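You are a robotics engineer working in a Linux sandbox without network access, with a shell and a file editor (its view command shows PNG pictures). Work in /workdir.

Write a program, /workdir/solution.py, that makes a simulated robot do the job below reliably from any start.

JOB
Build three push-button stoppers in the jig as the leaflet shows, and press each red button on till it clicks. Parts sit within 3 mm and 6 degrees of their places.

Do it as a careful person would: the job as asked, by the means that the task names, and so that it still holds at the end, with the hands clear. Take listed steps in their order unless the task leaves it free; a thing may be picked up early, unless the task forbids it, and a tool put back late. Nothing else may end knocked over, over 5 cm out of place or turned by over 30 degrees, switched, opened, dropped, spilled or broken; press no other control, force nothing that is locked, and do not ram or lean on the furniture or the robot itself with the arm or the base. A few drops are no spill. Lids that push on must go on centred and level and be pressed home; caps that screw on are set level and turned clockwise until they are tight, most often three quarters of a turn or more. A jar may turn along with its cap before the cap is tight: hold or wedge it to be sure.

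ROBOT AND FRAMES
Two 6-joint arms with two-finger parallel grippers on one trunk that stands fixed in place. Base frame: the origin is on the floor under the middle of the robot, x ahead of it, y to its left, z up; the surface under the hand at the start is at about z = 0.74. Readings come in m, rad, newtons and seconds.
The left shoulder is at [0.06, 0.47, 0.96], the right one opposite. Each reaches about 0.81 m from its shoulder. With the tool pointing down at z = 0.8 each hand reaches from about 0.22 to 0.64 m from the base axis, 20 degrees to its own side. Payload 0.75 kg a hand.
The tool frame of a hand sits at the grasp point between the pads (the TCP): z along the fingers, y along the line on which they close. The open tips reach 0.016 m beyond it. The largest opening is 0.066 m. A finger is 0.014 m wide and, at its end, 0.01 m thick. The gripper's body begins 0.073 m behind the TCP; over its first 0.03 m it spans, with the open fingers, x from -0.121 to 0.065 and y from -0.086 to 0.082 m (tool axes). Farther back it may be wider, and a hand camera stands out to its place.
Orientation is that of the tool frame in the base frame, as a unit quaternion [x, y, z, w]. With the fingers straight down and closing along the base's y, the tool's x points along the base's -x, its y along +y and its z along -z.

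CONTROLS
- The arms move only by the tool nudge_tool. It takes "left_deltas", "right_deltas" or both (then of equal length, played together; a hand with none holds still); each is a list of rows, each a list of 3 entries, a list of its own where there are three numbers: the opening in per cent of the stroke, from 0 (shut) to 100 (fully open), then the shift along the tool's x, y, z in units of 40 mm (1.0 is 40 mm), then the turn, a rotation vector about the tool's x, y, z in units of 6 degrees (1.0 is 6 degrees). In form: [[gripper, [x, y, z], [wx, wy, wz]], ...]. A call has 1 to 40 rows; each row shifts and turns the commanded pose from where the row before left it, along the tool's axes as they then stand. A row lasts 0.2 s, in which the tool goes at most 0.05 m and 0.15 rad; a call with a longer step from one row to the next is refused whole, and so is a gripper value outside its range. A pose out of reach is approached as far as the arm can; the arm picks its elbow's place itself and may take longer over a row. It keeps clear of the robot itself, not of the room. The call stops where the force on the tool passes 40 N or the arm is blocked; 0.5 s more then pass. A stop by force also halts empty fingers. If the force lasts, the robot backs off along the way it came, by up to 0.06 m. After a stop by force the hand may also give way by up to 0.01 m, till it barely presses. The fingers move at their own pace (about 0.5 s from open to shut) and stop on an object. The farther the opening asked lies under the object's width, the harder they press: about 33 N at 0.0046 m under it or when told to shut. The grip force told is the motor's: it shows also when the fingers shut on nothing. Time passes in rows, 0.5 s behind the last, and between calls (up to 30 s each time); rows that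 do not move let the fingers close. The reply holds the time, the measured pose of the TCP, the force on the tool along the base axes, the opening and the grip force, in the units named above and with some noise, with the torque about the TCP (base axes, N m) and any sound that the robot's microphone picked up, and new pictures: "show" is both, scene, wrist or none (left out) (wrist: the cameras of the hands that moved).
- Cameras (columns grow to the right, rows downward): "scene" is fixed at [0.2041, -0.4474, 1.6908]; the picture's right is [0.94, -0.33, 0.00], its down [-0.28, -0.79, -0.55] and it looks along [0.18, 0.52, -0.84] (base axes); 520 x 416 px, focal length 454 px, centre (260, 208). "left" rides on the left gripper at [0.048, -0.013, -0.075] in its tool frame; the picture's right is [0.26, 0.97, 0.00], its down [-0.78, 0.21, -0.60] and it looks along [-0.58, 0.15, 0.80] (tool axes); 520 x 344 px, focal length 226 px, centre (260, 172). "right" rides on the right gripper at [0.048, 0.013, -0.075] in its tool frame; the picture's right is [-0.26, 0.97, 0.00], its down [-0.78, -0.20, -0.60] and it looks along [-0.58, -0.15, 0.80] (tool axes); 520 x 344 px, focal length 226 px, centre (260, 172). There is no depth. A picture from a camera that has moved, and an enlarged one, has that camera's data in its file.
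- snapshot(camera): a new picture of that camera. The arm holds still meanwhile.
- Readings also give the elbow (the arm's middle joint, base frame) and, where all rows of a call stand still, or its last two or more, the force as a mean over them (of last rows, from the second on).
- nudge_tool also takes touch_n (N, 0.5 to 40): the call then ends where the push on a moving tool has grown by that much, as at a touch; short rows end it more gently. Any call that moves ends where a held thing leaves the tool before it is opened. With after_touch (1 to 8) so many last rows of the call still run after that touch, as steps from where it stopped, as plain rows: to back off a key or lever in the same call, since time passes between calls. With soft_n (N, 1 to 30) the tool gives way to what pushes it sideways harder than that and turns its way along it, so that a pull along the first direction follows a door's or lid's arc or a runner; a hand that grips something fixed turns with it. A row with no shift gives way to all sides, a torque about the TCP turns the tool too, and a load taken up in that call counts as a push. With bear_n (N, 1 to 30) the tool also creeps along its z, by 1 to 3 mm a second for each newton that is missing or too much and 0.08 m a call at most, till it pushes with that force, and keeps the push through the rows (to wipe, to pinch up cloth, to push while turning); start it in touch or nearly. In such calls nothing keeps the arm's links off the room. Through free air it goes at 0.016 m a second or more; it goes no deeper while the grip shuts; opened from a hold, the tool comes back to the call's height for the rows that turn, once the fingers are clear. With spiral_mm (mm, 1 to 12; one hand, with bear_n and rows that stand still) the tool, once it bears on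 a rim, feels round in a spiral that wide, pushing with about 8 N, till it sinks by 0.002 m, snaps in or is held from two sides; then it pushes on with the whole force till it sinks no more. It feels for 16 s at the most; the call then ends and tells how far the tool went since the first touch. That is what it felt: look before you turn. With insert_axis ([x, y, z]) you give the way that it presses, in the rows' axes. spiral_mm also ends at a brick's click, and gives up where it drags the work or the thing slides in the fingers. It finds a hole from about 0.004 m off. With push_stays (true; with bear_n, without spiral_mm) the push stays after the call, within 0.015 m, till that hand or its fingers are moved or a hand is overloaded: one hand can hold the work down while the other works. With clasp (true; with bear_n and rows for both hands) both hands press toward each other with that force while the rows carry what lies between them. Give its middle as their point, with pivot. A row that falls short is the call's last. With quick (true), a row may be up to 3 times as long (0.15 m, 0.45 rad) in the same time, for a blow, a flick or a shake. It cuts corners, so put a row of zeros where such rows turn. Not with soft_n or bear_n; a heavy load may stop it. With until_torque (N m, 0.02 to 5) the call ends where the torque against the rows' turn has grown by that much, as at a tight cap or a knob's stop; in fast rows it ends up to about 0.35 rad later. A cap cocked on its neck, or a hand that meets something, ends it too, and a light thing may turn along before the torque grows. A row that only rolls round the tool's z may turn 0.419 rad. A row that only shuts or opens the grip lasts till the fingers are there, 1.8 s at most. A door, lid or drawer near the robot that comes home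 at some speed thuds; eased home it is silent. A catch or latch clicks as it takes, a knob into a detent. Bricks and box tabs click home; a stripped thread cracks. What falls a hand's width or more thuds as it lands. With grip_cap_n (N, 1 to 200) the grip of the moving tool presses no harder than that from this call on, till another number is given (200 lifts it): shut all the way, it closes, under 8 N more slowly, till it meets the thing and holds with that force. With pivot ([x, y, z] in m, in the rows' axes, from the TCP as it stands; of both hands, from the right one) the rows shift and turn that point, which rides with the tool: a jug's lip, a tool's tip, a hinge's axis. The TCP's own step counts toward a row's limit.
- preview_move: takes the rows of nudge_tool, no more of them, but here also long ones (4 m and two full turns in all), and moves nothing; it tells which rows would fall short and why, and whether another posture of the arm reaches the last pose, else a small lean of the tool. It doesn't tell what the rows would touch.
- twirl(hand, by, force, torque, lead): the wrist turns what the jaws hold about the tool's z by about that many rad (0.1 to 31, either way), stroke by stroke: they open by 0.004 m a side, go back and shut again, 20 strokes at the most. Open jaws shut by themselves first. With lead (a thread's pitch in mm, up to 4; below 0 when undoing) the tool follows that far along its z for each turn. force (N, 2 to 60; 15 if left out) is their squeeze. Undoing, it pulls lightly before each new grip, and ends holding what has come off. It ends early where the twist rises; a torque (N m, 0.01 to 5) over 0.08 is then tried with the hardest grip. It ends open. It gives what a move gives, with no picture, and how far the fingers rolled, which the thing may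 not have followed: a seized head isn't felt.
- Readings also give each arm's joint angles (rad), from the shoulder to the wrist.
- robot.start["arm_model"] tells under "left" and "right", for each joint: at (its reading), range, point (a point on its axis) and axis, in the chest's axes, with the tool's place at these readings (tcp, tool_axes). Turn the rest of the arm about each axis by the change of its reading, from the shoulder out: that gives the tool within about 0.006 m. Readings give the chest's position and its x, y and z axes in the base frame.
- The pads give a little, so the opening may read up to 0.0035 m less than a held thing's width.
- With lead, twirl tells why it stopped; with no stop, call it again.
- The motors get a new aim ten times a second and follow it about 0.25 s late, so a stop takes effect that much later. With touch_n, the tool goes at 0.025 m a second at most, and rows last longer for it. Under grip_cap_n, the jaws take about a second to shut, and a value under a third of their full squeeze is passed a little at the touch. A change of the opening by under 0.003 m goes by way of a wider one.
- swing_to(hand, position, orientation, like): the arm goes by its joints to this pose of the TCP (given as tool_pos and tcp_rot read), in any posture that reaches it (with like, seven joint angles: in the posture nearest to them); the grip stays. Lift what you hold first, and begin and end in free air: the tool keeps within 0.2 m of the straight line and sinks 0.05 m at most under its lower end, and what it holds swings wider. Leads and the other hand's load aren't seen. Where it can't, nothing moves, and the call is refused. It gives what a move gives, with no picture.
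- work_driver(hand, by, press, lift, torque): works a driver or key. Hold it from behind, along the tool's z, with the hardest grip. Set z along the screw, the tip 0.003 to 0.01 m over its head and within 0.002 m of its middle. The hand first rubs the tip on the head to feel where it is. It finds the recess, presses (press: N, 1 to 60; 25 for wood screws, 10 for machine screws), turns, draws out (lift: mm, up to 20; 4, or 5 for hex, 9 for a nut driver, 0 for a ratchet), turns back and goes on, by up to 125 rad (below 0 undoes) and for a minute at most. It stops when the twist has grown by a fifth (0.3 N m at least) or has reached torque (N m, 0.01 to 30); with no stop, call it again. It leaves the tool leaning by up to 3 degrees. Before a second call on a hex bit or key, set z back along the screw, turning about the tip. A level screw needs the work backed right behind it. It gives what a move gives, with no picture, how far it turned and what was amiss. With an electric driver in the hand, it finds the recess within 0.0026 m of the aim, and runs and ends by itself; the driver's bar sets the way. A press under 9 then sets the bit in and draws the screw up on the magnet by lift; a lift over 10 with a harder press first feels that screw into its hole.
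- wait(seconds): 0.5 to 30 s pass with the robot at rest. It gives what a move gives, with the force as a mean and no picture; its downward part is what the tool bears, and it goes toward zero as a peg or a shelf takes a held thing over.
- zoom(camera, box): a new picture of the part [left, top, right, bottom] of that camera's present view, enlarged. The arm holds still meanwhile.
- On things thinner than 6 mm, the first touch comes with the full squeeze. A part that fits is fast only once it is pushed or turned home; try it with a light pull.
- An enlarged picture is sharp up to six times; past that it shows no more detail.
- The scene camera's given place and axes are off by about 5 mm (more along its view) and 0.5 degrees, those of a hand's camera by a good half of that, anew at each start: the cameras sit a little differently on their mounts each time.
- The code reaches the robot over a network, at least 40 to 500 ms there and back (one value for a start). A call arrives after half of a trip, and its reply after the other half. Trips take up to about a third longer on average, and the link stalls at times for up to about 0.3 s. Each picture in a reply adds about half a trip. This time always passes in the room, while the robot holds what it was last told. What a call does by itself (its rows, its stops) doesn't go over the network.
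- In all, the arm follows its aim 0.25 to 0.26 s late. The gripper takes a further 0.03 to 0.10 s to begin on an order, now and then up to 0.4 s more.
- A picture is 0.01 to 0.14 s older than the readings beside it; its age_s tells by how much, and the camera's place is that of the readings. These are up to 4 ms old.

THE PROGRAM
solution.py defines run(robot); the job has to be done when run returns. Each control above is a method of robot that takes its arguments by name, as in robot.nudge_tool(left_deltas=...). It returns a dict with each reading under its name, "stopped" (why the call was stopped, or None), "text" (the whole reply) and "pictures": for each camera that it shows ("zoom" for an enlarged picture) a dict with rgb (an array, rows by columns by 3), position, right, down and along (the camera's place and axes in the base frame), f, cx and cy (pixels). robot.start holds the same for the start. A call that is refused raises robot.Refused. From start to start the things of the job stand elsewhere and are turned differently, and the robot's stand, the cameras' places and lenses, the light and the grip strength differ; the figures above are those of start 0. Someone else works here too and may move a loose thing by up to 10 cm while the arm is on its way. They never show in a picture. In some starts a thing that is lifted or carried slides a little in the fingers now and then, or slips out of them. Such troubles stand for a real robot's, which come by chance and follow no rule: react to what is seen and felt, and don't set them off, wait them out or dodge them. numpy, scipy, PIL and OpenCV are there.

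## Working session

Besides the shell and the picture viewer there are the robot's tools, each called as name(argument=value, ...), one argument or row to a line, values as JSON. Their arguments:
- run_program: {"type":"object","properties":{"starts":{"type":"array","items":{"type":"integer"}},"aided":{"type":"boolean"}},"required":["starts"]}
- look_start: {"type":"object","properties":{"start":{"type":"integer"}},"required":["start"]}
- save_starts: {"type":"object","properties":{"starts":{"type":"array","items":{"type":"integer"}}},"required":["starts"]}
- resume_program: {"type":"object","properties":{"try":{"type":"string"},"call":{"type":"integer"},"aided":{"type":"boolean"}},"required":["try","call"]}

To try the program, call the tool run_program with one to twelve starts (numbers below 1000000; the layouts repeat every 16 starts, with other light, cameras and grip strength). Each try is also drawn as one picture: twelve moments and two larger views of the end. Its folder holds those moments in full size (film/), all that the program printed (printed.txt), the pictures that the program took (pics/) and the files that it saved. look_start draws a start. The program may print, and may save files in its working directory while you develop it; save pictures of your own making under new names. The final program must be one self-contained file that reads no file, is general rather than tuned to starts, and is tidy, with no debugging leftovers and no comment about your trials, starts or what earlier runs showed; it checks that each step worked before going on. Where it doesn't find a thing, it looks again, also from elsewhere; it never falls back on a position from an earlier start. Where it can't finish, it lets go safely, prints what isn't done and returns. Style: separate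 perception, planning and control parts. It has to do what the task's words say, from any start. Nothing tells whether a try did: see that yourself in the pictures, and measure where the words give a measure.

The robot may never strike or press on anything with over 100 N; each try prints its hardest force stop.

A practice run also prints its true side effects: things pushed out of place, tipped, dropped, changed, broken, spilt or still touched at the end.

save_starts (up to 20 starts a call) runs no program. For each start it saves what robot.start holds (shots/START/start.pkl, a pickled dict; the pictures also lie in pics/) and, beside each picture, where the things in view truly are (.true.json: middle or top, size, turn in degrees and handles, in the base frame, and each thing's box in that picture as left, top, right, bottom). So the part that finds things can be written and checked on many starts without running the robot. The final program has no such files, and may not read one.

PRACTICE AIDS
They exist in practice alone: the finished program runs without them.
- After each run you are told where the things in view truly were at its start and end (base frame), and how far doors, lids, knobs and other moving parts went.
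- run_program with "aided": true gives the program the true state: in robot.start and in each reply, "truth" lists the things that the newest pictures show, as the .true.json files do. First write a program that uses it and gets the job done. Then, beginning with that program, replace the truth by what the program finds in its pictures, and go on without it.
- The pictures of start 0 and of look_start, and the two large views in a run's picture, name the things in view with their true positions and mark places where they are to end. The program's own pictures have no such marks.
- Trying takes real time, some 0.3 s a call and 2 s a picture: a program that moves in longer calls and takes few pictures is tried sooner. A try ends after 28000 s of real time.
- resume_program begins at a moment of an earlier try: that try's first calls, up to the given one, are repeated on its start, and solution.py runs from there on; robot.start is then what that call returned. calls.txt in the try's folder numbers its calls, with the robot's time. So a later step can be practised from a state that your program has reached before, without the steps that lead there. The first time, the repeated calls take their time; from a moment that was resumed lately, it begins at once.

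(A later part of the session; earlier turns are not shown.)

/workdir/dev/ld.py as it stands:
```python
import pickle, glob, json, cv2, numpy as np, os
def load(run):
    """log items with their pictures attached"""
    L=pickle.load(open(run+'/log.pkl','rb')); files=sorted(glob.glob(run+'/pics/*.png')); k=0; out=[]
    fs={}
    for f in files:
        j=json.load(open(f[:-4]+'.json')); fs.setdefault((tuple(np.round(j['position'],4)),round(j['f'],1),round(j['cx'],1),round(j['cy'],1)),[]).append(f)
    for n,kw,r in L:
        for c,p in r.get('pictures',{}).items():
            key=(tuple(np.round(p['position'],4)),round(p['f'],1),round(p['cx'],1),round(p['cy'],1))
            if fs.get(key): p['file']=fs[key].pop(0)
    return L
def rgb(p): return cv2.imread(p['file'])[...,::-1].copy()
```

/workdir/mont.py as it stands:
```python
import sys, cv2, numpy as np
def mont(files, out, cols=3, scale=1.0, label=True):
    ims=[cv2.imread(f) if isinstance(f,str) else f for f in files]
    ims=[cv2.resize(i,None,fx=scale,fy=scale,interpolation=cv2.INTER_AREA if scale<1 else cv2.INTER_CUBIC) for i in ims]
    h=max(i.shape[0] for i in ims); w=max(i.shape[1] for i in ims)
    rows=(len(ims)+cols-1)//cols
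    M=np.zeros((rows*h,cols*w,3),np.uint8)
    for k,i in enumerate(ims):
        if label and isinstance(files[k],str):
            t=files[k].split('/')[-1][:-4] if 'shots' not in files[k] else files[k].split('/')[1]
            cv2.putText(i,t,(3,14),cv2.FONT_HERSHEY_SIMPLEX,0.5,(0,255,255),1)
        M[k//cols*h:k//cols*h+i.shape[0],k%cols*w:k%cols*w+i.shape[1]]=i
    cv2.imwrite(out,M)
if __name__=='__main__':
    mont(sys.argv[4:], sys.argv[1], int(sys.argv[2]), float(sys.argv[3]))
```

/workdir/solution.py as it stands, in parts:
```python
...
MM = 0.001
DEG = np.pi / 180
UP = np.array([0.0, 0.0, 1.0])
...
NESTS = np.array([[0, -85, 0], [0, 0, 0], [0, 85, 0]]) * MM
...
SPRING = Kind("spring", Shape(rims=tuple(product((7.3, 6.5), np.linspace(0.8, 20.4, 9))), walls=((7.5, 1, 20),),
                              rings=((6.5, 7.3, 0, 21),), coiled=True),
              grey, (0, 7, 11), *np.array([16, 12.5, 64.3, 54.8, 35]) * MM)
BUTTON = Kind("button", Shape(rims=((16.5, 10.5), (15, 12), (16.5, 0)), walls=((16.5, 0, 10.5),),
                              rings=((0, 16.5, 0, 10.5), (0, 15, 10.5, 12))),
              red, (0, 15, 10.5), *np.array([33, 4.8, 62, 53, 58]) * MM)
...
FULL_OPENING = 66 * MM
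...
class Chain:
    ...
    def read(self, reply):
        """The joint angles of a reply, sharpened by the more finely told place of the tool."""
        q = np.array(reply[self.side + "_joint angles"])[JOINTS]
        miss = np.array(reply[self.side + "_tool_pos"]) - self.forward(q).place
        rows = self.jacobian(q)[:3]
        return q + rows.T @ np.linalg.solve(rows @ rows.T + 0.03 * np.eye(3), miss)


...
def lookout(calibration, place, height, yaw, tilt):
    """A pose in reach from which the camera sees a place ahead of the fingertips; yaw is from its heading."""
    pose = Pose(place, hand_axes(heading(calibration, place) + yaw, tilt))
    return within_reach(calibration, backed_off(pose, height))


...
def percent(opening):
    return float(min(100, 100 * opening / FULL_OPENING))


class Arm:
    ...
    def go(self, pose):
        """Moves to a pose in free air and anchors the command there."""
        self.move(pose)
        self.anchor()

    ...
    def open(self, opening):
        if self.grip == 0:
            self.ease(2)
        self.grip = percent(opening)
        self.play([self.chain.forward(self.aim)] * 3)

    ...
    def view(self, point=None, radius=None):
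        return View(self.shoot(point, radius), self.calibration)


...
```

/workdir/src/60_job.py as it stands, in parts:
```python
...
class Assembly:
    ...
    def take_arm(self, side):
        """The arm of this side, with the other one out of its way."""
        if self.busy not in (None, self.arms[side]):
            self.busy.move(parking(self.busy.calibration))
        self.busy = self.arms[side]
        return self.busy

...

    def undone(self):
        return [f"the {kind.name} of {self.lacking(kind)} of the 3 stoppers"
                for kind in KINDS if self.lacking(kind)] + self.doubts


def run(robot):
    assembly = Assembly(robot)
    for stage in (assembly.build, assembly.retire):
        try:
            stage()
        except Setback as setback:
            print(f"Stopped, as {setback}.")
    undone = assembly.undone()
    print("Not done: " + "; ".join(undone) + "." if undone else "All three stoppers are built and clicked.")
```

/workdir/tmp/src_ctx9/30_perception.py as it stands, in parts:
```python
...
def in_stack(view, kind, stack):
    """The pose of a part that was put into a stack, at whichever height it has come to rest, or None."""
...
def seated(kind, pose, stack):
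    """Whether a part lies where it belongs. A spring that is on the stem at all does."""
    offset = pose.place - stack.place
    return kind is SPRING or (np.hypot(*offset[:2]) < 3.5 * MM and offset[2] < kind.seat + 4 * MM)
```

```bash
cd /workdir; python3 - <<'E'
p='src/30_perception.py'; s=open(p).read()
old='''    return kind is SPRING or (np.hypot(*offset[:2]) < 3.5 * MM and offset[2] < kind.seat + 4 * MM)
'''
new=old+'''

def closed(view, stack):
    """Whether the view shows a stack with its button down on it."""
    button = in_stack(view, BUTTON, stack)
    return button is not None and seated(BUTTON, button, stack)
'''
assert s.count(old)==1; open(p,'w').write(s.replace(old,new))

p='src/60_job.py'; s=open(p).read()
old='''    def undone(self):
'''
new='''    def review(self):
        """Looks from well above whether each finished stopper still stands closed, now that it is let go."""
        arm, unseen = self.take_arm("right"), [stack for stack in self.stacks if BUTTON in stack.kinds]
        arm.grip = percent(FULL_OPENING)
        for yaw, tilt in np.array([(-60, 20), (0, 30), (-45, 10)]) * DEG:
            if unseen:
                arm.go(lookout(arm.calibration, NESTS[1], 200 * MM, yaw, tilt))
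                unseen = [stack for stack in unseen if not closed(arm.view(stack.nest + 55 * MM * UP, 45 * MM), stack)]
        if unseen:
            self.doubts.append(f"{len(unseen)} of the stoppers could not be seen closed at the end")

'''+old
assert s.count(old)==1; s=s.replace(old,new)
old='(assembly.build, assembly.retire)'
assert s.count(old)==1; s=s.replace(old,'(assembly.build, assembly.retire, assembly.review)')
open(p,'w').write(s)
E
./build.sh final; python3 tmp/unused.py; awk 'length>120' solution.py; wc -l solution.py; diff tmp/final_047.py solution.py; cp solution.py tmp/final_052.py
```

```text
1604 solution.py
unused arg black b
unused def run
1604 solution.py
807a808,813
> def closed(view, stack):
>     """Whether the view shows a stack with its button down on it."""
>     button = in_stack(view, BUTTON, stack)
>     return button is not None and seated(BUTTON, button, stack)
> 
> 
1573a1580,1590
>     def review(self):
>         """Looks from well above whether each finished stopper still stands closed, now that it is let go."""
>         arm, unseen = self.take_arm("right"), [stack for stack in self.stacks if BUTTON in stack.kinds]
>         arm.grip = percent(FULL_OPENING)
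>         for yaw, tilt in np.array([(-60, 20), (0, 30), (-45, 10)]) * DEG:
>             if unseen:
>                 arm.go(lookout(arm.calibration, NESTS[1], 200 * MM, yaw, tilt))
>                 unseen = [stack for stack in unseen if not closed(arm.view(stack.nest + 55 * MM * UP, 45 * MM), stack)]
>         if unseen:
>             self.doubts.append(f"{len(unseen)} of the stoppers could not be seen closed at the end")
> 
1581c1598
<     for stage in (assembly.build, assembly.retire):
---
>     for stage in (assembly.build, assembly.retire, assembly.review):
```

run_program(
  starts=[153,154,155,156,157,158,159,160,161,162],
)

```text
start 153: the program ran to its end; ended at 975 s after 500 calls; force stops 0; side effects: none; picture: runs/052_start153/film.png
truly, at the start (base frame, m): stopper valve middle [0.478, 0.144, 0.765], turned -2.0 degrees; valve seal middle [0.54, 0.254, 0.746], turned -32.0 degrees; stopper body middle [0.584, -0.245, 0.76], turned 99.0 degrees; button spring middle [0.359, 0.001, 0.751], turned -14.0 degrees; stopper valve middle [0.377, 0.126, 0.765], turned -27.0 degrees; valve seal middle [0.455, 0.259, 0.746], turned -10.0 degrees; stopper body middle [0.55, 0.094, 0.76], turned 92.0 degrees; button spring middle [0.611, -0.069, 0.751], turned 162.0 degrees; stopper valve middle [0.534, -0.088, 0.765], turned 102.0 degrees; valve seal middle [0.372, 0.268, 0.746], turned 51.0 degrees; stopper body middle [0.39, -0.251, 0.76], turned 5.0 degrees; button spring middle [0.449, -0.256, 0.751], turned 79.0 degrees; push button middle [0.35, -0.329, 0.746], turned -164.0 degrees; push button middle [0.409, -0.417, 0.746], turned 39.0 degrees; push button middle [0.603, -0.125, 0.746], turned 106.0 degrees
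truly, at the end (base frame, m): stopper body middle [0.44, -0.06, 0.781], turned 121.0 degrees; stopper body middle [0.44, 0.025, 0.781], turned 80.0 degrees; button spring middle [0.44, 0.025, 0.786], turned 179.0 degrees; stopper body middle [0.44, -0.144, 0.781], turned 13.0 degrees; push button middle [0.44, -0.144, 0.804], turned -150.0 degrees; push button middle [0.441, -0.06, 0.804], turned 79.0 degrees; push button middle [0.441, 0.025, 0.804], turned 129.0 degrees; ribbed pressure screw middle [0.375, 0.515, 0.753], turned -90.0 degrees; screw base middle [0.42, 0.64, 0.758], turned -90.0 degrees; silvered liner middle [0.59, 0.63, 0.829], turned 90.0 degrees; blue handled key middle [0.59, 0.495, 0.779], turned 0.0 degrees; parts block middle [0.352, 0.83, 0.746], turned -90.0 degrees
Setback: a body is not where it was.
All three stoppers are built and clicked.

start 154: the program ran to its end; ended at 814 s after 429 calls; force stops 0; side effects: none; picture: runs/052_start154/film.png
truly, at the start (base frame, m): stopper valve middle [0.341, 0.061, 0.765], turned -159.0 degrees; valve seal middle [0.529, 0.181, 0.746], turned 81.0 degrees; stopper body middle [0.568, 0.055, 0.76], turned 98.0 degrees; button spring middle [0.487, -0.272, 0.751], turned -69.0 degrees; stopper valve middle [0.444, 0.187, 0.765], turned -99.0 degrees; valve seal middle [0.343, -0.019, 0.746], turned 165.0 degrees; stopper body middle [0.633, 0.203, 0.76], turned 48.0 degrees; button spring middle [0.333, -0.181, 0.751], turned 178.0 degrees; stopper valve middle [0.486, 0.368, 0.765], turned -110.0 degrees; valve seal middle [0.344, 0.212, 0.746], turned -91.0 degrees; stopper body middle [0.535, -0.172, 0.76], turned 64.0 degrees; button spring middle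 [0.62, -0.133, 0.751], turned -136.0 degrees; push button middle [0.562, -0.09, 0.746], turned 85.0 degrees; push button middle [0.458, -0.364, 0.746], turned 7.0 degrees; push button middle [0.414, -0.205, 0.746], turned 35.0 degrees
truly, at the end (base frame, m): valve seal middle [0.44, -0.01, 0.764], turned 61.0 degrees; stopper body middle [0.439, 0.075, 0.781], turned 89.0 degrees; stopper body middle [0.44, -0.01, 0.781], turned 21.0 degrees; stopper valve middle [0.439, 0.075, 0.779], turned -143.0 degrees; stopper body middle [0.44, -0.096, 0.781], turned 76.0 degrees; button spring middle [0.439, 0.074, 0.786], turned -115.0 degrees; push button middle [0.439, 0.075, 0.804], turned 87.0 degrees; push button middle [0.44, -0.096, 0.804], turned 37.0 degrees; push button middle [0.44, -0.01, 0.804], turned 45.0 degrees; screw base middle [0.42, 0.69, 0.758], turned -90.0 degrees; blue handled key middle [0.59, 0.545, 0.779], turned 0.0 degrees; silvered liner middle [0.59, 0.68, 0.829], turned 90.0 degrees; parts block middle [0.352, 0.88, 0.746], turned -90.0 degrees
All three stoppers are built and clicked.

start 155: the program ran to its end; ended at 764 s after 426 calls; force stops 0; side effects: none; picture: runs/052_start155/film.png
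truly, at the start (base frame, m): stopper valve middle [0.541, 0.138, 0.765], turned 98.0 degrees; valve seal middle [0.446, 0.271, 0.746], turned -103.0 degrees; stopper body middle [0.64, 0.105, 0.76], turned -45.0 degrees; button spring middle [0.375, -0.257, 0.751], turned 173.0 degrees; stopper valve middle [0.333, -0.041, 0.765], turned -99.0 degrees; valve seal middle [0.356, 0.216, 0.746], turned -44.0 degrees; stopper body middle [0.607, -0.315, 0.76], turned 146.0 degrees; button spring middle [0.362, -0.114, 0.751], turned -172.0 degrees; stopper valve middle [0.588, 0.221, 0.765], turned 26.0 degrees; valve seal middle [0.515, -0.033, 0.746], turned 36.0 degrees; stopper body middle [0.586, -0.123, 0.76], turned -34.0 degrees; button spring middle [0.418, -0.35, 0.751], turned 169.0 degrees; push button middle [0.423, -0.258, 0.746], turned -37.0 degrees; push button middle [0.342, -0.207, 0.746], turned 122.0 degrees; push button middle [0.348, -0.365, 0.746], turned -105.0 degrees
truly, at the end (base frame, m): stopper valve middle [0.441, -0.06, 0.779], turned 76.0 degrees; valve seal middle [0.44, -0.06, 0.764], turned -100.0 degrees; stopper body middle [0.441, 0.024, 0.781], turned -64.0 degrees; stopper body middle [0.44, -0.06, 0.781], turned 177.0 degrees; button spring middle [0.441, 0.024, 0.786], turned -138.0 degrees; stopper body middle [0.44, -0.145, 0.781], turned -27.0 degrees; push button middle [0.441, 0.025, 0.804], turned -45.0 degrees; push button middle [0.441, -0.06, 0.804], turned 126.0 degrees; push button middle [0.44, -0.145, 0.804], turned -84.0 degrees; screw base middle [0.42, 0.64, 0.758], turned -90.0 degrees; silvered liner middle [0.59, 0.63, 0.829], turned 90.0 degrees; blue handled key middle [0.59, 0.495, 0.779], turned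 0.0 degrees
All three stoppers are built and clicked.

start 156: the program ran to its end; ended at 810 s after 460 calls; force stops 0; side effects: none; picture: runs/052_start156/film.png
truly, at the start (base frame, m): stopper valve middle [0.335, 0.158, 0.765], turned 62.0 degrees; valve seal middle [0.376, 0.361, 0.746], turned -42.0 degrees; stopper body middle [0.481, 0.254, 0.76], turned 124.0 degrees; button spring middle [0.544, -0.076, 0.751], turned 87.0 degrees; stopper valve middle [0.31, 0.062, 0.765], turned -63.0 degrees; valve seal middle [0.436, 0.139, 0.746], turned -19.0 degrees; stopper body middle [0.514, 0.04, 0.76], turned 107.0 degrees; button spring middle [0.286, -0.146, 0.751], turned -155.0 degrees; stopper valve middle [0.533, 0.132, 0.765], turned 4.0 degrees; valve seal middle [0.252, 0.338, 0.746], turned -148.0 degrees; stopper body middle [0.547, -0.254, 0.76], turned 1.0 degrees; button spring middle [0.397, -0.327, 0.751], turned -68.0 degrees; push button middle [0.583, -0.414, 0.746], turned -132.0 degrees; push button middle [0.521, -0.129, 0.746], turned 18.0 degrees; push button middle [0.449, -0.24, 0.746], turned -135.0 degrees
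truly, at the end (base frame, m): stopper body middle [0.39, 0.025, 0.781], turned 99.0 degrees; button spring middle [0.39, 0.024, 0.786], turned 98.0 degrees; valve seal middle [0.391, -0.06, 0.764], turned -36.0 degrees; stopper body middle [0.391, -0.06, 0.781], turned 92.0 degrees; stopper valve middle [0.391, -0.06, 0.779], turned -18.0 degrees; stopper body middle [0.39, -0.145, 0.781], turned 20.0 degrees; push button middle [0.391, -0.06, 0.804], turned -93.0 degrees; push button middle [0.391, 0.025, 0.804], turned 38.0 degrees; push button middle [0.391, -0.145, 0.804], turned -149.0 degrees; ribbed pressure screw middle [0.325, 0.515, 0.753], turned -90.0 degrees; screw base middle [0.37, 0.64, 0.758], turned -90.0 degrees; silvered liner middle [0.54, 0.63, 0.829], turned 90.0 degrees; blue handled key middle [0.54, 0.495, 0.779], turned 0.0 degrees
All three stoppers are built and clicked.

start 157: the program ran to its end; ended at 730 s after 423 calls; force stops 0; side effects: none; picture: runs/052_start157/film.png
truly, at the start (base frame, m): stopper valve middle [0.421, 0.362, 0.765], turned -53.0 degrees; valve seal middle [0.402, 0.286, 0.746], turned 0.0 degrees; stopper body middle [0.51, 0.058, 0.76], turned -33.0 degrees; button spring middle [0.459, -0.169, 0.751], turned -173.0 degrees; stopper valve middle [0.351, 0.195, 0.765], turned 163.0 degrees; valve seal middle [0.293, 0.107, 0.746], turned 140.0 degrees; stopper body middle [0.336, -0.286, 0.76], turned 59.0 degrees; button spring middle [0.509, -0.185, 0.751], turned 51.0 degrees; stopper valve middle [0.279, 0.191, 0.765], turned -84.0 degrees; valve seal middle [0.483, -0.035, 0.746], turned -83.0 degrees; stopper body middle [0.297, -0.124, 0.76], turned 51.0 degrees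; button spring middle [0.475, -0.305, 0.751], turned -43.0 degrees; push button middle [0.291, 0.028, 0.746], turned 119.0 degrees; push button middle [0.422, -0.258, 0.746], turned 6.0 degrees; push button middle [0.596, -0.32, 0.746], turned 1.0 degrees; leaflet middle [0.737, -0.043, 0.873], turned -100.0 degrees
truly, at the end (base frame, m): stopper valve middle [0.39, -0.145, 0.779], turned 173.0 degrees; stopper body middle [0.391, 0.025, 0.781], turned -44.0 degrees; stopper body middle [0.389, -0.06, 0.781], turned 77.0 degrees; stopper body middle [0.39, -0.146, 0.781], turned 57.0 degrees; button spring middle [0.39, 0.023, 0.786], turned -9.0 degrees; push button middle [0.391, 0.024, 0.804], turned 116.0 degrees; push button middle [0.39, -0.059, 0.804], turned 27.0 degrees; push button middle [0.39, -0.145, 0.804], turned 31.0 degrees; screw base middle [0.37, 0.64, 0.758], turned -90.0 degrees; silvered liner middle [0.54, 0.63, 0.829], turned 90.0 degrees; blue handled key middle [0.54, 0.495, 0.779], turned 0.0 degrees; leaflet middle [0.737, -0.043, 0.873], turned -100.0 degrees
All three stoppers are built and clicked.

start 158: the program ran to its end; ended at 830 s after 487 calls; force stops 0; side effects: none; picture: runs/052_start158/film.png
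truly, at the start (base frame, m): stopper valve middle [0.274, 0.46, 0.765], turned 149.0 degrees; valve seal middle [0.54, 0.277, 0.746], turned 22.0 degrees; stopper body middle [0.314, 0.252, 0.76], turned -138.0 degrees; button spring middle [0.504, -0.087, 0.751], turned 104.0 degrees; stopper valve middle [0.314, 0.548, 0.765], turned 151.0 degrees; valve seal middle [0.493, 0.589, 0.746], turned -128.0 degrees; stopper body middle [0.478, 0.389, 0.76], turned -81.0 degrees; button spring middle [0.298, -0.147, 0.751], turned 60.0 degrees; stopper valve middle [0.541, 0.194, 0.765], turned -137.0 degrees; valve seal middle [0.44, 0.479, 0.746], turned -115.0 degrees; stopper body middle [0.633, 0.341, 0.76], turned 168.0 degrees; button spring middle [0.359, -0.107, 0.751], turned 1.0 degrees; push button middle [0.324, -0.046, 0.746], turned -29.0 degrees; push button middle [0.53, 0.032, 0.746], turned 64.0 degrees; push button middle [0.265, 0.118, 0.746], turned 158.0 degrees; ribbed pressure screw middle [0.325, 0.715, 0.753], turned -90.0 degrees
truly, at the end (base frame, m): stopper body middle [0.39, 0.055, 0.781], turned -161.0 degrees; stopper body middle [0.391, 0.14, 0.781], turned -114.0 degrees; stopper body middle [0.39, 0.225, 0.781], turned 145.0 degrees; button spring middle [0.389, 0.225, 0.786], turned 43.0 degrees; push button middle [0.391, 0.14, 0.804], turned -11.0 degrees; push button middle [0.39, 0.055, 0.804], turned 56.0 degrees; push button middle [0.391, 0.225, 0.804], turned 168.0 degrees; ribbed pressure screw middle [0.325, 0.715, 0.753], turned -90.0 degrees; blue handled key middle [0.54, 0.695, 0.779], turned 0.0 degrees; screw base middle [0.37, 0.84, 0.758], turned -90.0 degrees; silvered liner middle [0.54, 0.83, 0.829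], turned 90.0 degrees
Setback: a body is not where it was.
All three stoppers are built and clicked.

start 159: the program ran to its end; ended at 804 s after 423 calls; force stops 0; side effects: none; picture: runs/052_start159/film.png
truly, at the start (base frame, m): stopper valve middle [0.507, 0.115, 0.765], turned -61.0 degrees; valve seal middle [0.282, 0.025, 0.746], turned -173.0 degrees; stopper body middle [0.297, -0.109, 0.76], turned 114.0 degrees; button spring middle [0.587, 0.049, 0.751], turned -22.0 degrees; stopper valve middle [0.327, 0.249, 0.765], turned -175.0 degrees; valve seal middle [0.359, 0.174, 0.746], turned 47.0 degrees; stopper body middle [0.362, -0.288, 0.76], turned -168.0 degrees; button spring middle [0.475, -0.214, 0.751], turned 159.0 degrees; stopper valve middle [0.474, 0.19, 0.765], turned -3.0 degrees; valve seal middle [0.589, 0.271, 0.746], turned 5.0 degrees; stopper body middle [0.513, -0.05, 0.76], turned -129.0 degrees; button spring middle [0.436, -0.359, 0.751], turned -98.0 degrees; push button middle [0.602, -0.158, 0.746], turned 99.0 degrees; push button middle [0.473, -0.432, 0.746], turned -33.0 degrees; push button middle [0.301, -0.203, 0.746], turned -6.0 degrees
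truly, at the end (base frame, m): stopper valve middle [0.391, -0.145, 0.779], turned -70.0 degrees; stopper body middle [0.39, -0.06, 0.781], turned 123.0 degrees; button spring middle [0.39, 0.027, 0.786], turned -37.0 degrees; stopper body middle [0.391, -0.145, 0.781], turned -153.0 degrees; button spring middle [0.39, -0.06, 0.786], turned 178.0 degrees; stopper valve middle [0.39, -0.059, 0.779], turned -27.0 degrees; valve seal middle [0.39, -0.059, 0.764], turned -34.0 degrees; stopper body middle [0.39, 0.025, 0.781], turned -115.0 degrees; push button middle [0.39, 0.025, 0.804], turned 126.0 degrees; push button middle [0.391, -0.145, 0.804], turned 7.0 degrees; push button middle [0.39, -0.059, 0.804], turned -3.0 degrees; ribbed pressure screw middle [0.325, 0.515, 0.753], turned -90.0 degrees; screw base middle [0.37, 0.64, 0.758], turned -90.0 degrees; silvered liner middle [0.54, 0.63, 0.829], turned 90.0 degrees; blue handled key middle [0.54, 0.495, 0.779], turned 0.0 degrees
All three stoppers are built and clicked.

start 160: the program ran to its end; ended at 1063 s after 531 calls; force stops 0; side effects: none; picture: runs/052_start160/film.png
truly, at the start (base frame, m): stopper valve middle [0.337, 0.426, 0.765], turned 36.0 degrees; valve seal middle [0.517, 0.176, 0.746], turned -111.0 degrees; stopper body middle [0.41, 0.278, 0.76], turned 9.0 degrees; button spring middle [0.396, -0.154, 0.751], turned -143.0 degrees; stopper valve middle [0.608, 0.211, 0.765], turned -72.0 degrees; valve seal middle [0.664, 0.324, 0.746], turned 94.0 degrees; stopper body middle [0.345, -0.078, 0.76], turned -3.0 degrees; button spring middle [0.558, -0.066, 0.751], turned 16.0 degrees; stopper valve middle [0.603, 0.054, 0.765], turned 33.0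 degrees; valve seal middle [0.494, 0.297, 0.746], turned -173.0 degrees; stopper body middle [0.623, -0.222, 0.76], turned 177.0 degrees; button spring middle [0.394, -0.239, 0.751], turned -16.0 degrees; push button middle [0.351, -0.161, 0.746], turned -99.0 degrees; push button middle [0.461, -0.225, 0.746], turned 172.0 degrees; push button middle [0.474, -0.301, 0.746], turned -73.0 degrees
truly, at the end (base frame, m): stopper body middle [0.44, 0.125, 0.781], turned -4.0 degrees; stopper body middle [0.441, 0.04, 0.781], turned 13.0 degrees; button spring middle [0.441, 0.125, 0.786], turned 24.0 degrees; stopper body middle [0.44, -0.044, 0.781], turned -159.0 degrees; push button middle [0.44, 0.126, 0.804], turned -62.0 degrees; push button middle [0.44, 0.041, 0.804], turned -163.0 degrees; push button middle [0.441, -0.044, 0.804], turned -47.0 degrees; blue handled key middle [0.59, 0.595, 0.779], turned 0.0 degrees
Setback: a button has turned in the fingers.
Setback: a button is not where it was.
All three stoppers are built and clicked.

start 161: the program ran to its end; ended at 774 s after 435 calls; force stops 0; side effects: none; picture: runs/052_start161/film.png
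truly, at the start (base frame, m): stopper valve middle [0.479, 0.325, 0.765], turned 140.0 degrees; valve seal middle [0.503, 0.127, 0.746], turned 171.0 degrees; stopper body middle [0.311, 0.159, 0.76], turned -26.0 degrees; button spring middle [0.465, -0.046, 0.751], turned -4.0 degrees; stopper valve middle [0.499, 0.039, 0.765], turned -38.0 degrees; valve seal middle [0.421, 0.18, 0.746], turned -168.0 degrees; stopper body middle [0.499, -0.131, 0.76], turned 119.0 degrees; button spring middle [0.281, -0.117, 0.751], turned -113.0 degrees; stopper valve middle [0.574, 0.068, 0.765], turned 108.0 degrees; valve seal middle [0.332, 0.31, 0.746], turned -133.0 degrees; stopper body middle [0.528, -0.382, 0.76], turned -159.0 degrees; button spring middle [0.271, -0.347, 0.751], turned -24.0 degrees; push button middle [0.452, -0.289, 0.746], turned -95.0 degrees; push button middle [0.4, -0.426, 0.746], turned 117.0 degrees; push button middle [0.335, -0.307, 0.746], turned -124.0 degrees
truly, at the end (base frame, m): stopper valve middle [0.391, 0.025, 0.779], turned 105.0 degrees; valve seal middle [0.39, -0.144, 0.764], turned 96.0 degrees; stopper body middle [0.391, 0.025, 0.781], turned -29.0 degrees; button spring middle [0.391, 0.024, 0.786], turned 14.0 degrees; valve seal middle [0.39, -0.06, 0.764], turned 172.0 degrees; stopper body middle [0.391, -0.144, 0.781], turned 119.0 degrees; stopper body middle [0.391, -0.06, 0.781], turned -116.0 degrees; push button middle [0.391, 0.025, 0.804], turned -63.0 degrees; push button middle [0.39, -0.144, 0.804], turned 154.0 degrees; push button middle [0.391, -0.06, 0.804], turned -103.0 degrees; ribbed pressure screw middle [0.325, 0.515, 0.753], turned -90.0 degrees; screw base middle [0.37, 0.64, 0.758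], turned -90.0 degrees; silvered liner middle [0.54, 0.63, 0.829], turned 90.0 degrees; blue handled key middle [0.54, 0.495, 0.779], turned 0.0 degrees; parts block middle [0.302, 0.83, 0.746], turned -90.0 degrees
All three stoppers are built and clicked.

start 162: the program ran to its end; ended at 808 s after 451 calls; force stops 0; side effects: none; picture: runs/052_start162/film.png
truly, at the start (base frame, m): stopper valve middle [0.524, 0.384, 0.765], turned 162.0 degrees; valve seal middle [0.27, 0.181, 0.746], turned 91.0 degrees; stopper body middle [0.462, 0.1, 0.76], turned -16.0 degrees; button spring middle [0.362, -0.147, 0.751], turned 171.0 degrees; stopper valve middle [0.433, 0.347, 0.765], turned 11.0 degrees; valve seal middle [0.344, 0.503, 0.746], turned -147.0 degrees; stopper body middle [0.482, 0.006, 0.76], turned -139.0 degrees; button spring middle [0.471, -0.223, 0.751], turned -115.0 degrees; stopper valve middle [0.532, 0.224, 0.765], turned 70.0 degrees; valve seal middle [0.433, 0.267, 0.746], turned -107.0 degrees; stopper body middle [0.467, -0.129, 0.76], turned -145.0 degrees; button spring middle [0.377, -0.198, 0.751], turned 103.0 degrees; push button middle [0.298, -0.201, 0.746], turned 42.0 degrees; push button middle [0.243, 0.072, 0.746], turned 39.0 degrees; push button middle [0.247, -0.301, 0.746], turned 79.0 degrees; leaflet middle [0.735, 0.094, 0.873], turned -84.0 degrees
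truly, at the end (base frame, m): stopper valve middle [0.34, 0.09, 0.779], turned 117.0 degrees; stopper body middle [0.34, 0.175, 0.781], turned -20.0 degrees; button spring middle [0.34, 0.175, 0.786], turned -96.0 degrees; stopper valve middle [0.34, 0.175, 0.779], turned -16.0 degrees; stopper body middle [0.34, 0.09, 0.781], turned -146.0 degrees; stopper valve middle [0.34, 0.004, 0.779], turned 40.0 degrees; stopper body middle [0.339, 0.004, 0.781], turned -126.0 degrees; push button middle [0.34, 0.09, 0.804], turned 12.0 degrees; push button middle [0.34, 0.175, 0.804], turned -3.0 degrees; push button middle [0.34, 0.004, 0.804], turned 97.0 degrees; ribbed pressure screw middle [0.275, 0.665, 0.753], turned -90.0 degrees; blue handled key middle [0.49, 0.645, 0.779], turned 0.0 degrees; screw base middle [0.32, 0.79, 0.758], turned -90.0 degrees; silvered liner middle [0.49, 0.78, 0.829], turned 90.0 degrees
All three stoppers are built and clicked.
```

```bash
cd /workdir; cat tmp/f1.py; cat tmp/f2.py; python3 tmp/f1.py runs/052_start153 runs/052_start158 runs/052_start160
```

```text
"""zoom pictures just before each re-survey of an unlogged run"""
import sys,glob,cv2,numpy as np,os
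rows=[]
for run in sys.argv[1:]:
    C=[l.split() for l in open(run+'/calls.txt') if l[0].isdigit()]; C=[(int(c[0]),float(c[1]),c[3]) for c in C]
    P=[c for c in C if c[2] in('zoom','snapshot')]; F=sorted(glob.glob(run+'/pics/*.png'))[-len(P):]
    first=True
    for i in range(8,len(P)-5):
        if all(p[2]=='snapshot' for p in P[i:i+6]) and all(p[2]=='zoom' for p in P[i-2:i]) and P[i][0]>90:
            print(run,[(p[0],p[1]) for p in P[i-6:i]])
            ims=[]
            for p,f in list(zip(P,F))[i-6:i]:
                im=cv2.resize(cv2.imread(f),(300,198),interpolation=cv2.INTER_AREA); cv2.putText(im,'%s c%d'%(run[-2:],p[0]),(4,14),0,.5,(0,255,255),1); ims.append(im)
            rows.append(np.hstack(ims))
cv2.imwrite('tmp/a.png',np.vstack(rows))
import sys,glob,cv2,numpy as np,json
run=sys.argv[1]
C=[l.split() for l in open(run+'/calls.txt') if l[0].isdigit()]; C=[(int(c[0]),float(c[1]),c[3]) for c in C]
P=[c for c in C if c[2] in('zoom','snapshot')]; F=sorted(glob.glob(run+'/pics/*.png'))[-len(P):]
M={p[0]:f for p,f in zip(P,F)}; ims=[]
for c in map(int,sys.argv[2:]):
    im=cv2.resize(cv2.imread(M[c]),(520,344)); cv2.putText(im,'c%d'%c,(4,14),0,.5,(0,255,255),1); ims.append(im)
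    j=json.load(open(M[c][:-3]+'json')); print(c,{k:j[k] for k in j if k in('position','along','f','cx','cy')})
while len(ims)%3: ims.append(0*im)
cv2.imwrite('tmp/a.png',np.vstack([np.hstack(ims[i:i+3]) for i in range(0,len(ims),3)]))
runs/052_start153 [(261, 536.9), (264, 540.1), (272, 549.6), (275, 557.8), (278, 562.8), (282, 574.1)]
runs/052_start158 [(228, 420.9), (231, 423.6), (239, 431.7), (242, 438.2), (245, 442.7), (249, 454.3)]
runs/052_start160 [(380, 743.5), (385, 751.0), (389, 758.4), (392, 762.0), (397, 770.3), (400, 774.5)]
runs/052_start160 [(435, 840.5), (439, 865.3), (444, 872.8), (448, 880.2), (451, 883.8), (458, 904.1)]
```

View /workdir/tmp/a.png

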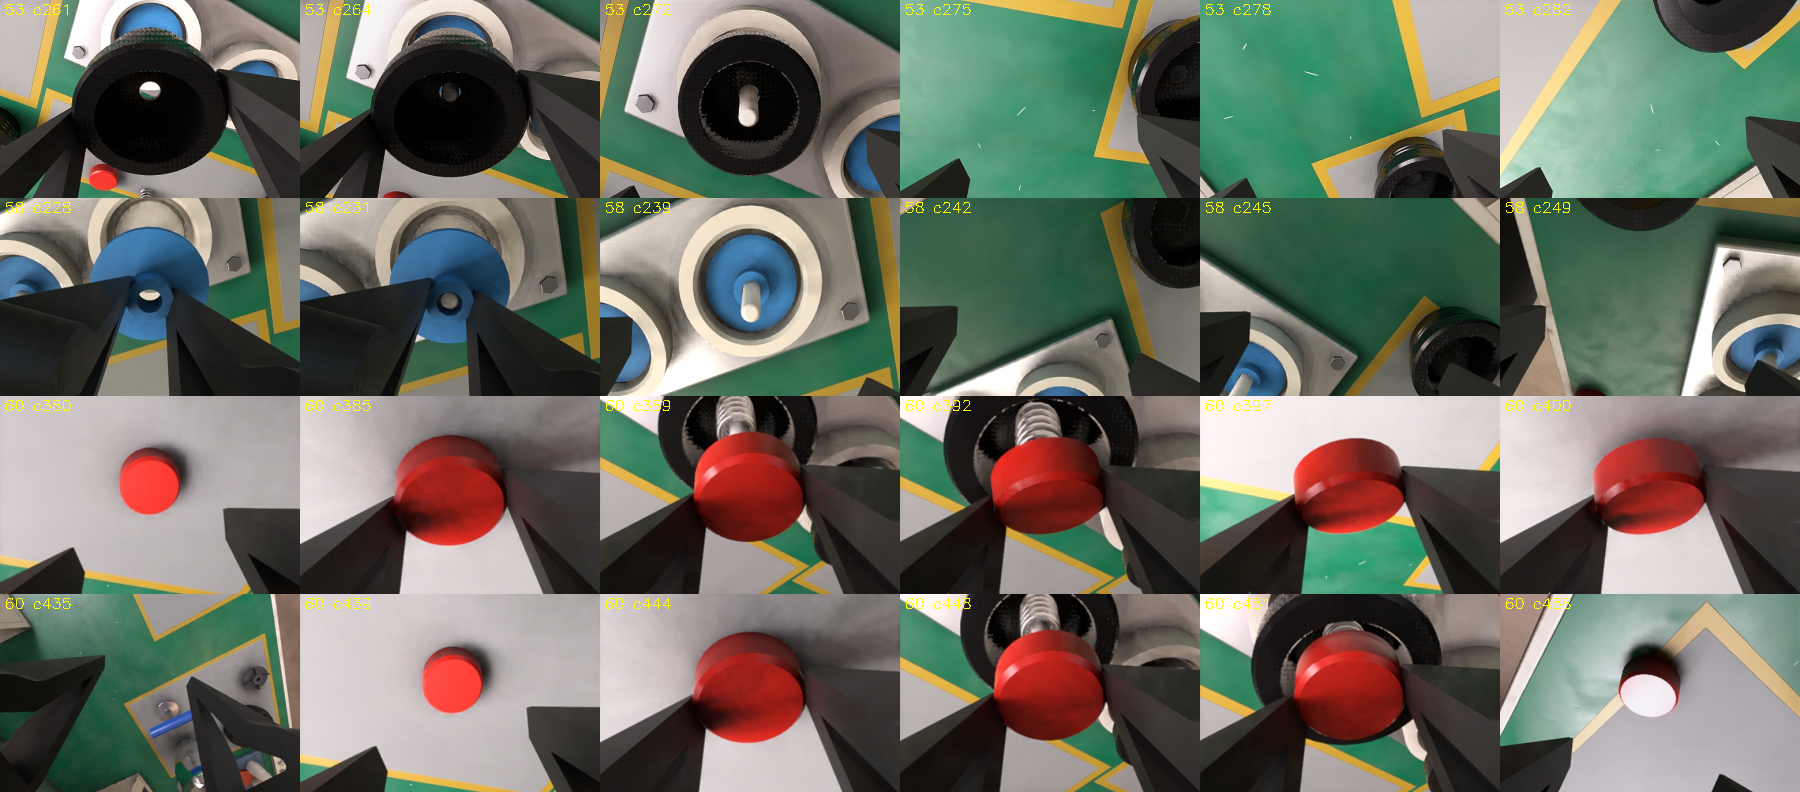

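```bash
cd /workdir; cat dev/unlogged.py | head -60; python3 - <<'E'
import glob,json,numpy as np,cv2
def get(run,call):
    C=[l.split() for l in open(run+'/calls.txt') if l[0].isdigit()]; P=[int(c[0]) for c in C if c[3] in('zoom','snapshot')]
    F=sorted(glob.glob(run+'/pics/*.png'))[-len(P):]; f=dict(zip(P,F))[call]
    return cv2.imread(f),json.load(open(f[:-3]+'json'))
def where(run,call,u,v,z):
    im,j=get(run,call); h,w=im.shape[:2]; u,v=u*w/300,v*h/198
    d=np.array(j['along'])+np.array(j['right'])*(u-j['cx'])/j['f']+np.array(j['down'])*(v-j['cy'])/j['f']
    p=np.array(j['position']); return np.round(p+d*(z-p[2])/d[2],3)
r='runs/052_start160'
print('160 c380 button',where(r,380,150,91,.752),'c439',where(r,439,152,89,.752))
print('160 c458 button',where(r,458,148,101,.752),'zoom centre',where(r,458,150,99,.746))
print('153 c275 body',where('runs/052_start153',275,290,80,.78),'centre',where('runs/052_start153',275,150,99,.76))
print('158 c242 body',where('runs/052_start158',242,290,35,.78),'centre',where('runs/052_start158',242,150,99,.76))
E
sed -n '455,475p' runs/052_start160/calls.txt
```

```text
"""rebuild shots and a calibration from the pictures of a run without a log"""
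exec(open('dev/lib.py').read())
def unlogged(run,n):
    st=pickle.load(open('shots/%d/start.pkl'%n,'rb')); told={s:Calibration.as_told(st,s) for s in SIDES}
    C=[l.split() for l in open(run+'/calls.txt') if l[0].isdigit()]; P=[(int(c[0]),c[3]) for c in C if c[3] in('zoom','snapshot')]
    F=dict(zip([p[0] for p in P],sorted(glob.glob(run+'/pics/*.png'))[-len(P):]))
    def shot(c,side,opening=.066):
        p=json.load(open(F[c][:-3]+'json')); p['rgb']=cv2.imread(F[c])[...,::-1].copy()
        eye=Pose(np.array(p['position']),Rotation.from_matrix(np.array([p[k] for k in("right","down","along")]).T).as_matrix())
        return Shot(p,told[side].chain.inverse(eye@told[side].mount.inverse()),opening)
    return told,P,F,shot
160 c380 button [ 0.453 -0.223  0.752] c439 [ 0.45  -0.224  0.752]
160 c458 button [ 0.35  -0.172  0.752] zoom centre [ 0.354 -0.175  0.746]
153 c275 body [ 0.562 -0.186  0.78 ] centre [ 0.589 -0.247  0.76 ]
158 c242 body [0.303 0.323 0.78 ] centre [0.308 0.255 0.76 ]
455 895.7 s nudge_tool
456 902.7 s nudge_tool
457 903.8 s swing_to
458 904.1 s zoom
459 906.0 s nudge_tool
460 907.0 s swing_to
461 915.0 s nudge_tool
462 915.4 s snapshot
463 917.8 s nudge_tool
464 918.1 s snapshot
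465 920.7 s nudge_tool
466 921.0 s snapshot
467 924.0 s nudge_tool
468 924.4 s snapshot
469 926.7 s nudge_tool
470 927.0 s snapshot
471 930.4 s nudge_tool
472 930.7 s snapshot
473 933.1 s nudge_tool
474 933.4 s snapshot
475 936.6 s nudge_tool
```

save_starts(
  starts=[160],
)

```text
shots/160: start.pkl, pics/000_scene.true.json, pics/000_right.true.json, pics/000_left.true.json
```

```bash
cd /workdir; cat dev/lib.py; ls tmp/*.py | tr '\n' ' '; grep -l unlogged tmp/*.py
```

```text
"""offline helpers: the solution's sources + logged runs"""
import sys,glob,pickle,time,json,os
sys.path[:0]=['/workdir','/workdir/dev']
for f in sorted(glob.glob('/workdir/src/[0-9]*.py')): exec(compile(open(f).read(),f,'exec'))
from ld import load, rgb
from mont import mont
np.set_printoptions(precision=2,suppress=True,linewidth=200)
def shots(run):
    L=load(run); st=L[0][2]; cal={s:Calibration.as_told(st,s) for s in SIDES}; out=[]; last=st; truth={}
    for n,kw,r in L:
        if 'left_tool_pos' in r: last=r
        if n in('zoom','snapshot') and kw['camera'] in SIDES:
            s=kw['camera']; p=list(r['pictures'].values())[0]
            if 'file' not in p: continue
            p['rgb']=rgb(p); p['truth']=r.get('truth'); out.append((s,n,Shot(p,cal[s].chain.read(last),last[s+'_grip_width'])))
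    return cal,out
def draw(view,pts,s=1,col=(255,0,255),im=None,mask=False):
    if im is None:
        im=np.uint8(view.rgb*.7+(76*(1-view.clear[...,None])*[1,0,1] if mask else view.rgb*.3))[...,::-1].copy()
        if s!=1: im=cv2.resize(im,None,fx=s,fy=s,interpolation=cv2.INTER_CUBIC)
    for u in (view.pixels(np.reshape(pts,(-1,3)))+.5)*s-.5:
        if abs(u).max()<5000: cv2.circle(im,(int(u[0]*16),int(u[1]*16)),8,col,-1,cv2.LINE_AA,4)
    return im
NAMES={'stopper valve':VALVE,'valve seal':SEAL,'stopper body':BODY,'button spring':SPRING,'push button':BUTTON}
def truths(S):
    T={}
    for s,n,sh in S:
        for t in sh.picture['truth'] or []:
            if t['name'] in NAMES: T[(t['name'],tuple(t['centre']))]=(NAMES[t['name']],np.array(t['centre']))
    return list(T.values())
def quickcal(cal,S,side):
    T=[sh for s,n,sh in S if s==side and n=='snapshot']; G=sight_fingers([sh for s,n,sh in S if s==side and n=='zoom'][0],cal[side]); c=calibrate(cal[side],G)
    J=[find_jig(View(sh,c)) for sh in T]; k=int(np.argmax([a for a,p in J])); b=J[k][1].inverse(); v=c.values.copy(); v[:3]=b.place; v[3:6]=turn_between(np.eye(3),b.axes); c=replace(c,values=v)
    c=calibrate(c,G+sight_nests(T[k],c,.008))
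    for r in (.012,.005):
        N=sum((sight_nests(sh,c,r) for sh in T),[]); c=calibrate(c,G+N)
    return c,T,N
class SceneView(View):
    def __init__(s,p):
        s.eye=Pose(np.array(p['position'])-.74*UP,Rotation.from_matrix(np.array([p[k] for k in('right','down','along')]).T).as_matrix()); s.focal=p['f']; s.centre=np.array([p['cx'],p['cy']])-.5
        s.rgb=np.float32(p['rgb']); s.tone=cv2.GaussianBlur(16*np.sqrt(s.rgb+8),(0,0),.6); s.clear=np.ones(s.rgb.shape[:2],np.float32)
KN={k.name:k for k in KINDS}
class Run:
    def __init__(s,run):
        s.dir=run; s.L=load(run); s.E=pickle.load(open(run+'/events.pkl','rb')); s.cal={x:Calibration.as_told(s.L[0][2],x) if 'rgb' in s.L[0][2]['pictures'].get(x,{}) or True else None for x in SIDES}
    def un(s,x):
        if isinstance(x,tuple) and len(x) and isinstance(x[0],str):
            t=x[0]
            if t=='Pose': return Pose(x[1],x[2])
            if t=='Kind': return KN[x[1]]
            if t=='Shot':
                p=dict(next(iter(s.L[x[1]][2]['pictures'].values()))); p['rgb']=rgb(p); p['call']=x[1]; p['truth']=s.L[x[1]][2].get('truth'); return Shot(p,x[2],x[3])
            if t=='Cal': return replace(s.cal[x[1]],values=x[2])
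            if t=='View': v=View(s.un(x[1]),replace(s.cal[x[2]],values=x[3])); v.cal=replace(s.cal[x[2]],values=x[3]); return v
            if t=='Arm': return x
            return globals()[t](**{k:s.un(v) for k,v in x[1].items()})
        if isinstance(x,list): return [s.un(v) for v in x]
        return x
    def ev(s,name): return [e for e in s.E if e['name']==name]
    def clock(s,c):
        while 'clock' not in s.L[min(c,len(s.L)-1)][2]: c-=1
        return s.L[min(c,len(s.L)-1)][2]['clock']
    def track(s,e,within):
        """positions of the steered point during event e"""
        o=[]
        for x in s.ev('steer'):
            if within['call']<=x['call']<within['end']:
                a=x['args'][0]; c=replace(s.cal[a[1]],values=a[4]); A=Arm.__new__(Arm); A.calibration=c; A.chain=c.chain; A.q=a[2]; A.aim=a[3]; p=c.tool(a[2]).out(x['args'][1]); o.append(np.r_[(p-x['args'][2])[:2],p[2],A.pressure(),x['args'][3]]*1e3)
        return np.array(o)
def shown(v,shape,pose,size=(520,344)):
    return cv2.resize(draw(v,pose.out(outline(shape,pose.into(v.eye.place))[:,::2]),col=(0,255,0)),size)
def _jig(s):
    c=s.un(s.ev('calibrate')[-1]['out']); p=c.base.inverse().place
    return np.array([.39+.05*round((p[0]-.39)/.05),.04+.05*round((p[1]-.04)/.05),.74])
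def _truth(s,call,kind):
    """[(foot x,y,z in the jig frame, tilt)] as told with that call"""
    if not hasattr(s,'J'): s.J=_jig(s)
    return [(np.r_[t['centre'][:2],t['foot_top_z'][0]]-s.J,t['tilt']) for t in s.L[call][2].get('truth') or [] if NAMES.get(t['name']) is kind]
Run.truth=_truth
tmp/an1.py tmp/an2.py tmp/an3.py tmp/an4.py tmp/c1.py tmp/c2.py tmp/c3.py tmp/c4.py tmp/c5.py tmp/c6.py tmp/c7.py tmp/camerr.py tmp/coil.py tmp/cons.py tmp/d1.py tmp/e1.py tmp/e10.py tmp/e11.py tmp/e12.py tmp/e2.py tmp/e3.py tmp/e4.py tmp/e5.py tmp/e6.py tmp/e7.py tmp/e8.py tmp/e9.py tmp/f1.py tmp/f2.py tmp/f3.py tmp/f4.py tmp/f5.py tmp/f6.py tmp/f7.py tmp/few.py tmp/final_029.py tmp/final_036.py tmp/final_039.py tmp/final_042.py tmp/final_044.py tmp/final_047.py tmp/final_052.py tmp/h.py tmp/h1.py tmp/h2.py tmp/h3.py tmp/j1.py tmp/j2.py tmp/j3.py tmp/j4.py tmp/j5.py tmp/k1.py tmp/k2.py tmp/l1.py tmp/l2.py tmp/lagfit.py tmp/m1.py tmp/m2.py tmp/m3.py tmp/main_full.py tmp/main_lying.py tmp/main_right.py tmp/mount.py tmp/p1.py tmp/p2.py tmp/p3.py tmp/probe.py tmp/probe_sound.py tmp/r1.py tmp/r10.py tmp/r11.py tmp/r12.py tmp/r13.py tmp/r14.py tmp/r15.py tmp/r16.py tmp/r17.py tmp/r18.py tmp/r19.py tmp/r2.py tmp/r3.py tmp/r4.py tmp/r5.py tmp/r6.py tmp/r7.py tmp/r8.py tmp/r9.py tmp/s1.py tmp/s2.py tmp/s3.py tmp/s4.py tmp/s5.py tmp/t1.py tmp/tab.py tmp/top.py tmp/u1.py tmp/u2.py tmp/unused.py tmp/w.py tmp/x1.py tmp/x2.py tmp/x3.py tmp/x4.py tmp/x5.py tmp/y1.py tmp/y2.py tmp/y3.py tmp/y4.py tmp/f1.py
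tmp/u1.py
tmp/u2.py
```

```bash
cd /workdir; cat tmp/u1.py; grep -n "zoom\|snapshot" runs/052_start160/calls.txt | sed -n 1,20p
```

```text
exec(open('dev/unlogged.py').read())
told,P,F,shot=unlogged('runs/040_start104',104); print(P[:14]); side='left'
G=sight_fingers(shot(P[0][0],side),told[side]); print('fingers',len(G)); c=calibrate(told[side],G); sh=shot(P[1][0],side)
sc,jig=find_jig(View(sh,c)); c=c.about(jig); S=G+sight_nests(sh,c,.008); c=calibrate(c,S)
shots_=[]
for p in P[2:]:
    if 'left' not in F[p[0]]: break
    shots_.append(shot(p[0],side)); S+=sight_nests(shots_[-1],c,.014); c=calibrate(c,S)
S=G+sum((sight_nests(s,c,.003) for s in shots_),[]); c=calibrate(c,S); print(len(shots_),np.array([np.linalg.norm(s.miss(c)) for s in S]).round(1),(c.values/c.DOUBT).round(1))
v=View(shot(338,side),c); part=locate(v,Part(BODY,np.array([.195,-.008,0]))); print('located',part.place*1e3)
ims=[shown(v,BODY.shape,part.pose)]
v=View(shot(343,side,.0557),c); t=v.tool; mid=t.into(part.pose.out(BODY.shape.height/2*UP)); ax=unit(UP@t.axes*[1,0,1]); print('mid',mid*1e3,'tilt',np.degrees(np.arccos(-t.axes[2,2])))
held=Pose(mid*[1,0,1]-BODY.shape.height/2*ax,turn([0,np.arctan2(*ax[::2]),0]))
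for cc,d in((343,(MM,.7*MM)),(347,(.5*MM,2*MM)),(350,(.5*MM,2*MM))):
    v=View(shot(cc,side,.0557),c); f=in_hand(v,BODY,held,d); print(cc,'sup %.2f'%f.support,held.into(f.pose.place)*1e3,'foot',(v.tool@f.pose).place*1e3,(v.tool@f.pose).axes[:2,2]/DEG)
    if f.support>.45: held=f.pose
    ims.append(shown(v,BODY.shape,v.tool@f.pose))
for cc in(357,360):
    v=View(shot(cc,side),c); f=fit_shape(v,NEST,Pose(NESTS[0]),[.005]*3+[.005]*3,.008); print(cc,'nest seen at',f.pose.place*1e3,f.support); ims.append(shown(v,NEST,Pose(NESTS[0])))
cv2.imwrite('tmp/a.png',np.vstack([np.hstack(ims[:3]),np.hstack(ims[3:])]))
6:6 20.4 s zoom
7:7 21.2 s snapshot
9:9 27.4 s snapshot
12:12 35.7 s snapshot
15:15 44.2 s snapshot
18:18 52.2 s snapshot
21:21 60.7 s snapshot
23:23 62.5 s snapshot
26:26 72.6 s snapshot
30:30 89.1 s zoom
31:31 89.9 s snapshot
33:33 95.7 s snapshot
36:36 103.1 s snapshot
39:39 111.9 s snapshot
41:41 113.7 s snapshot
44:44 121.7 s snapshot
47:47 130.7 s snapshot
50:50 140.6 s snapshot
55:55 151.4 s snapshot
57:57 154.6 s snapshot
```

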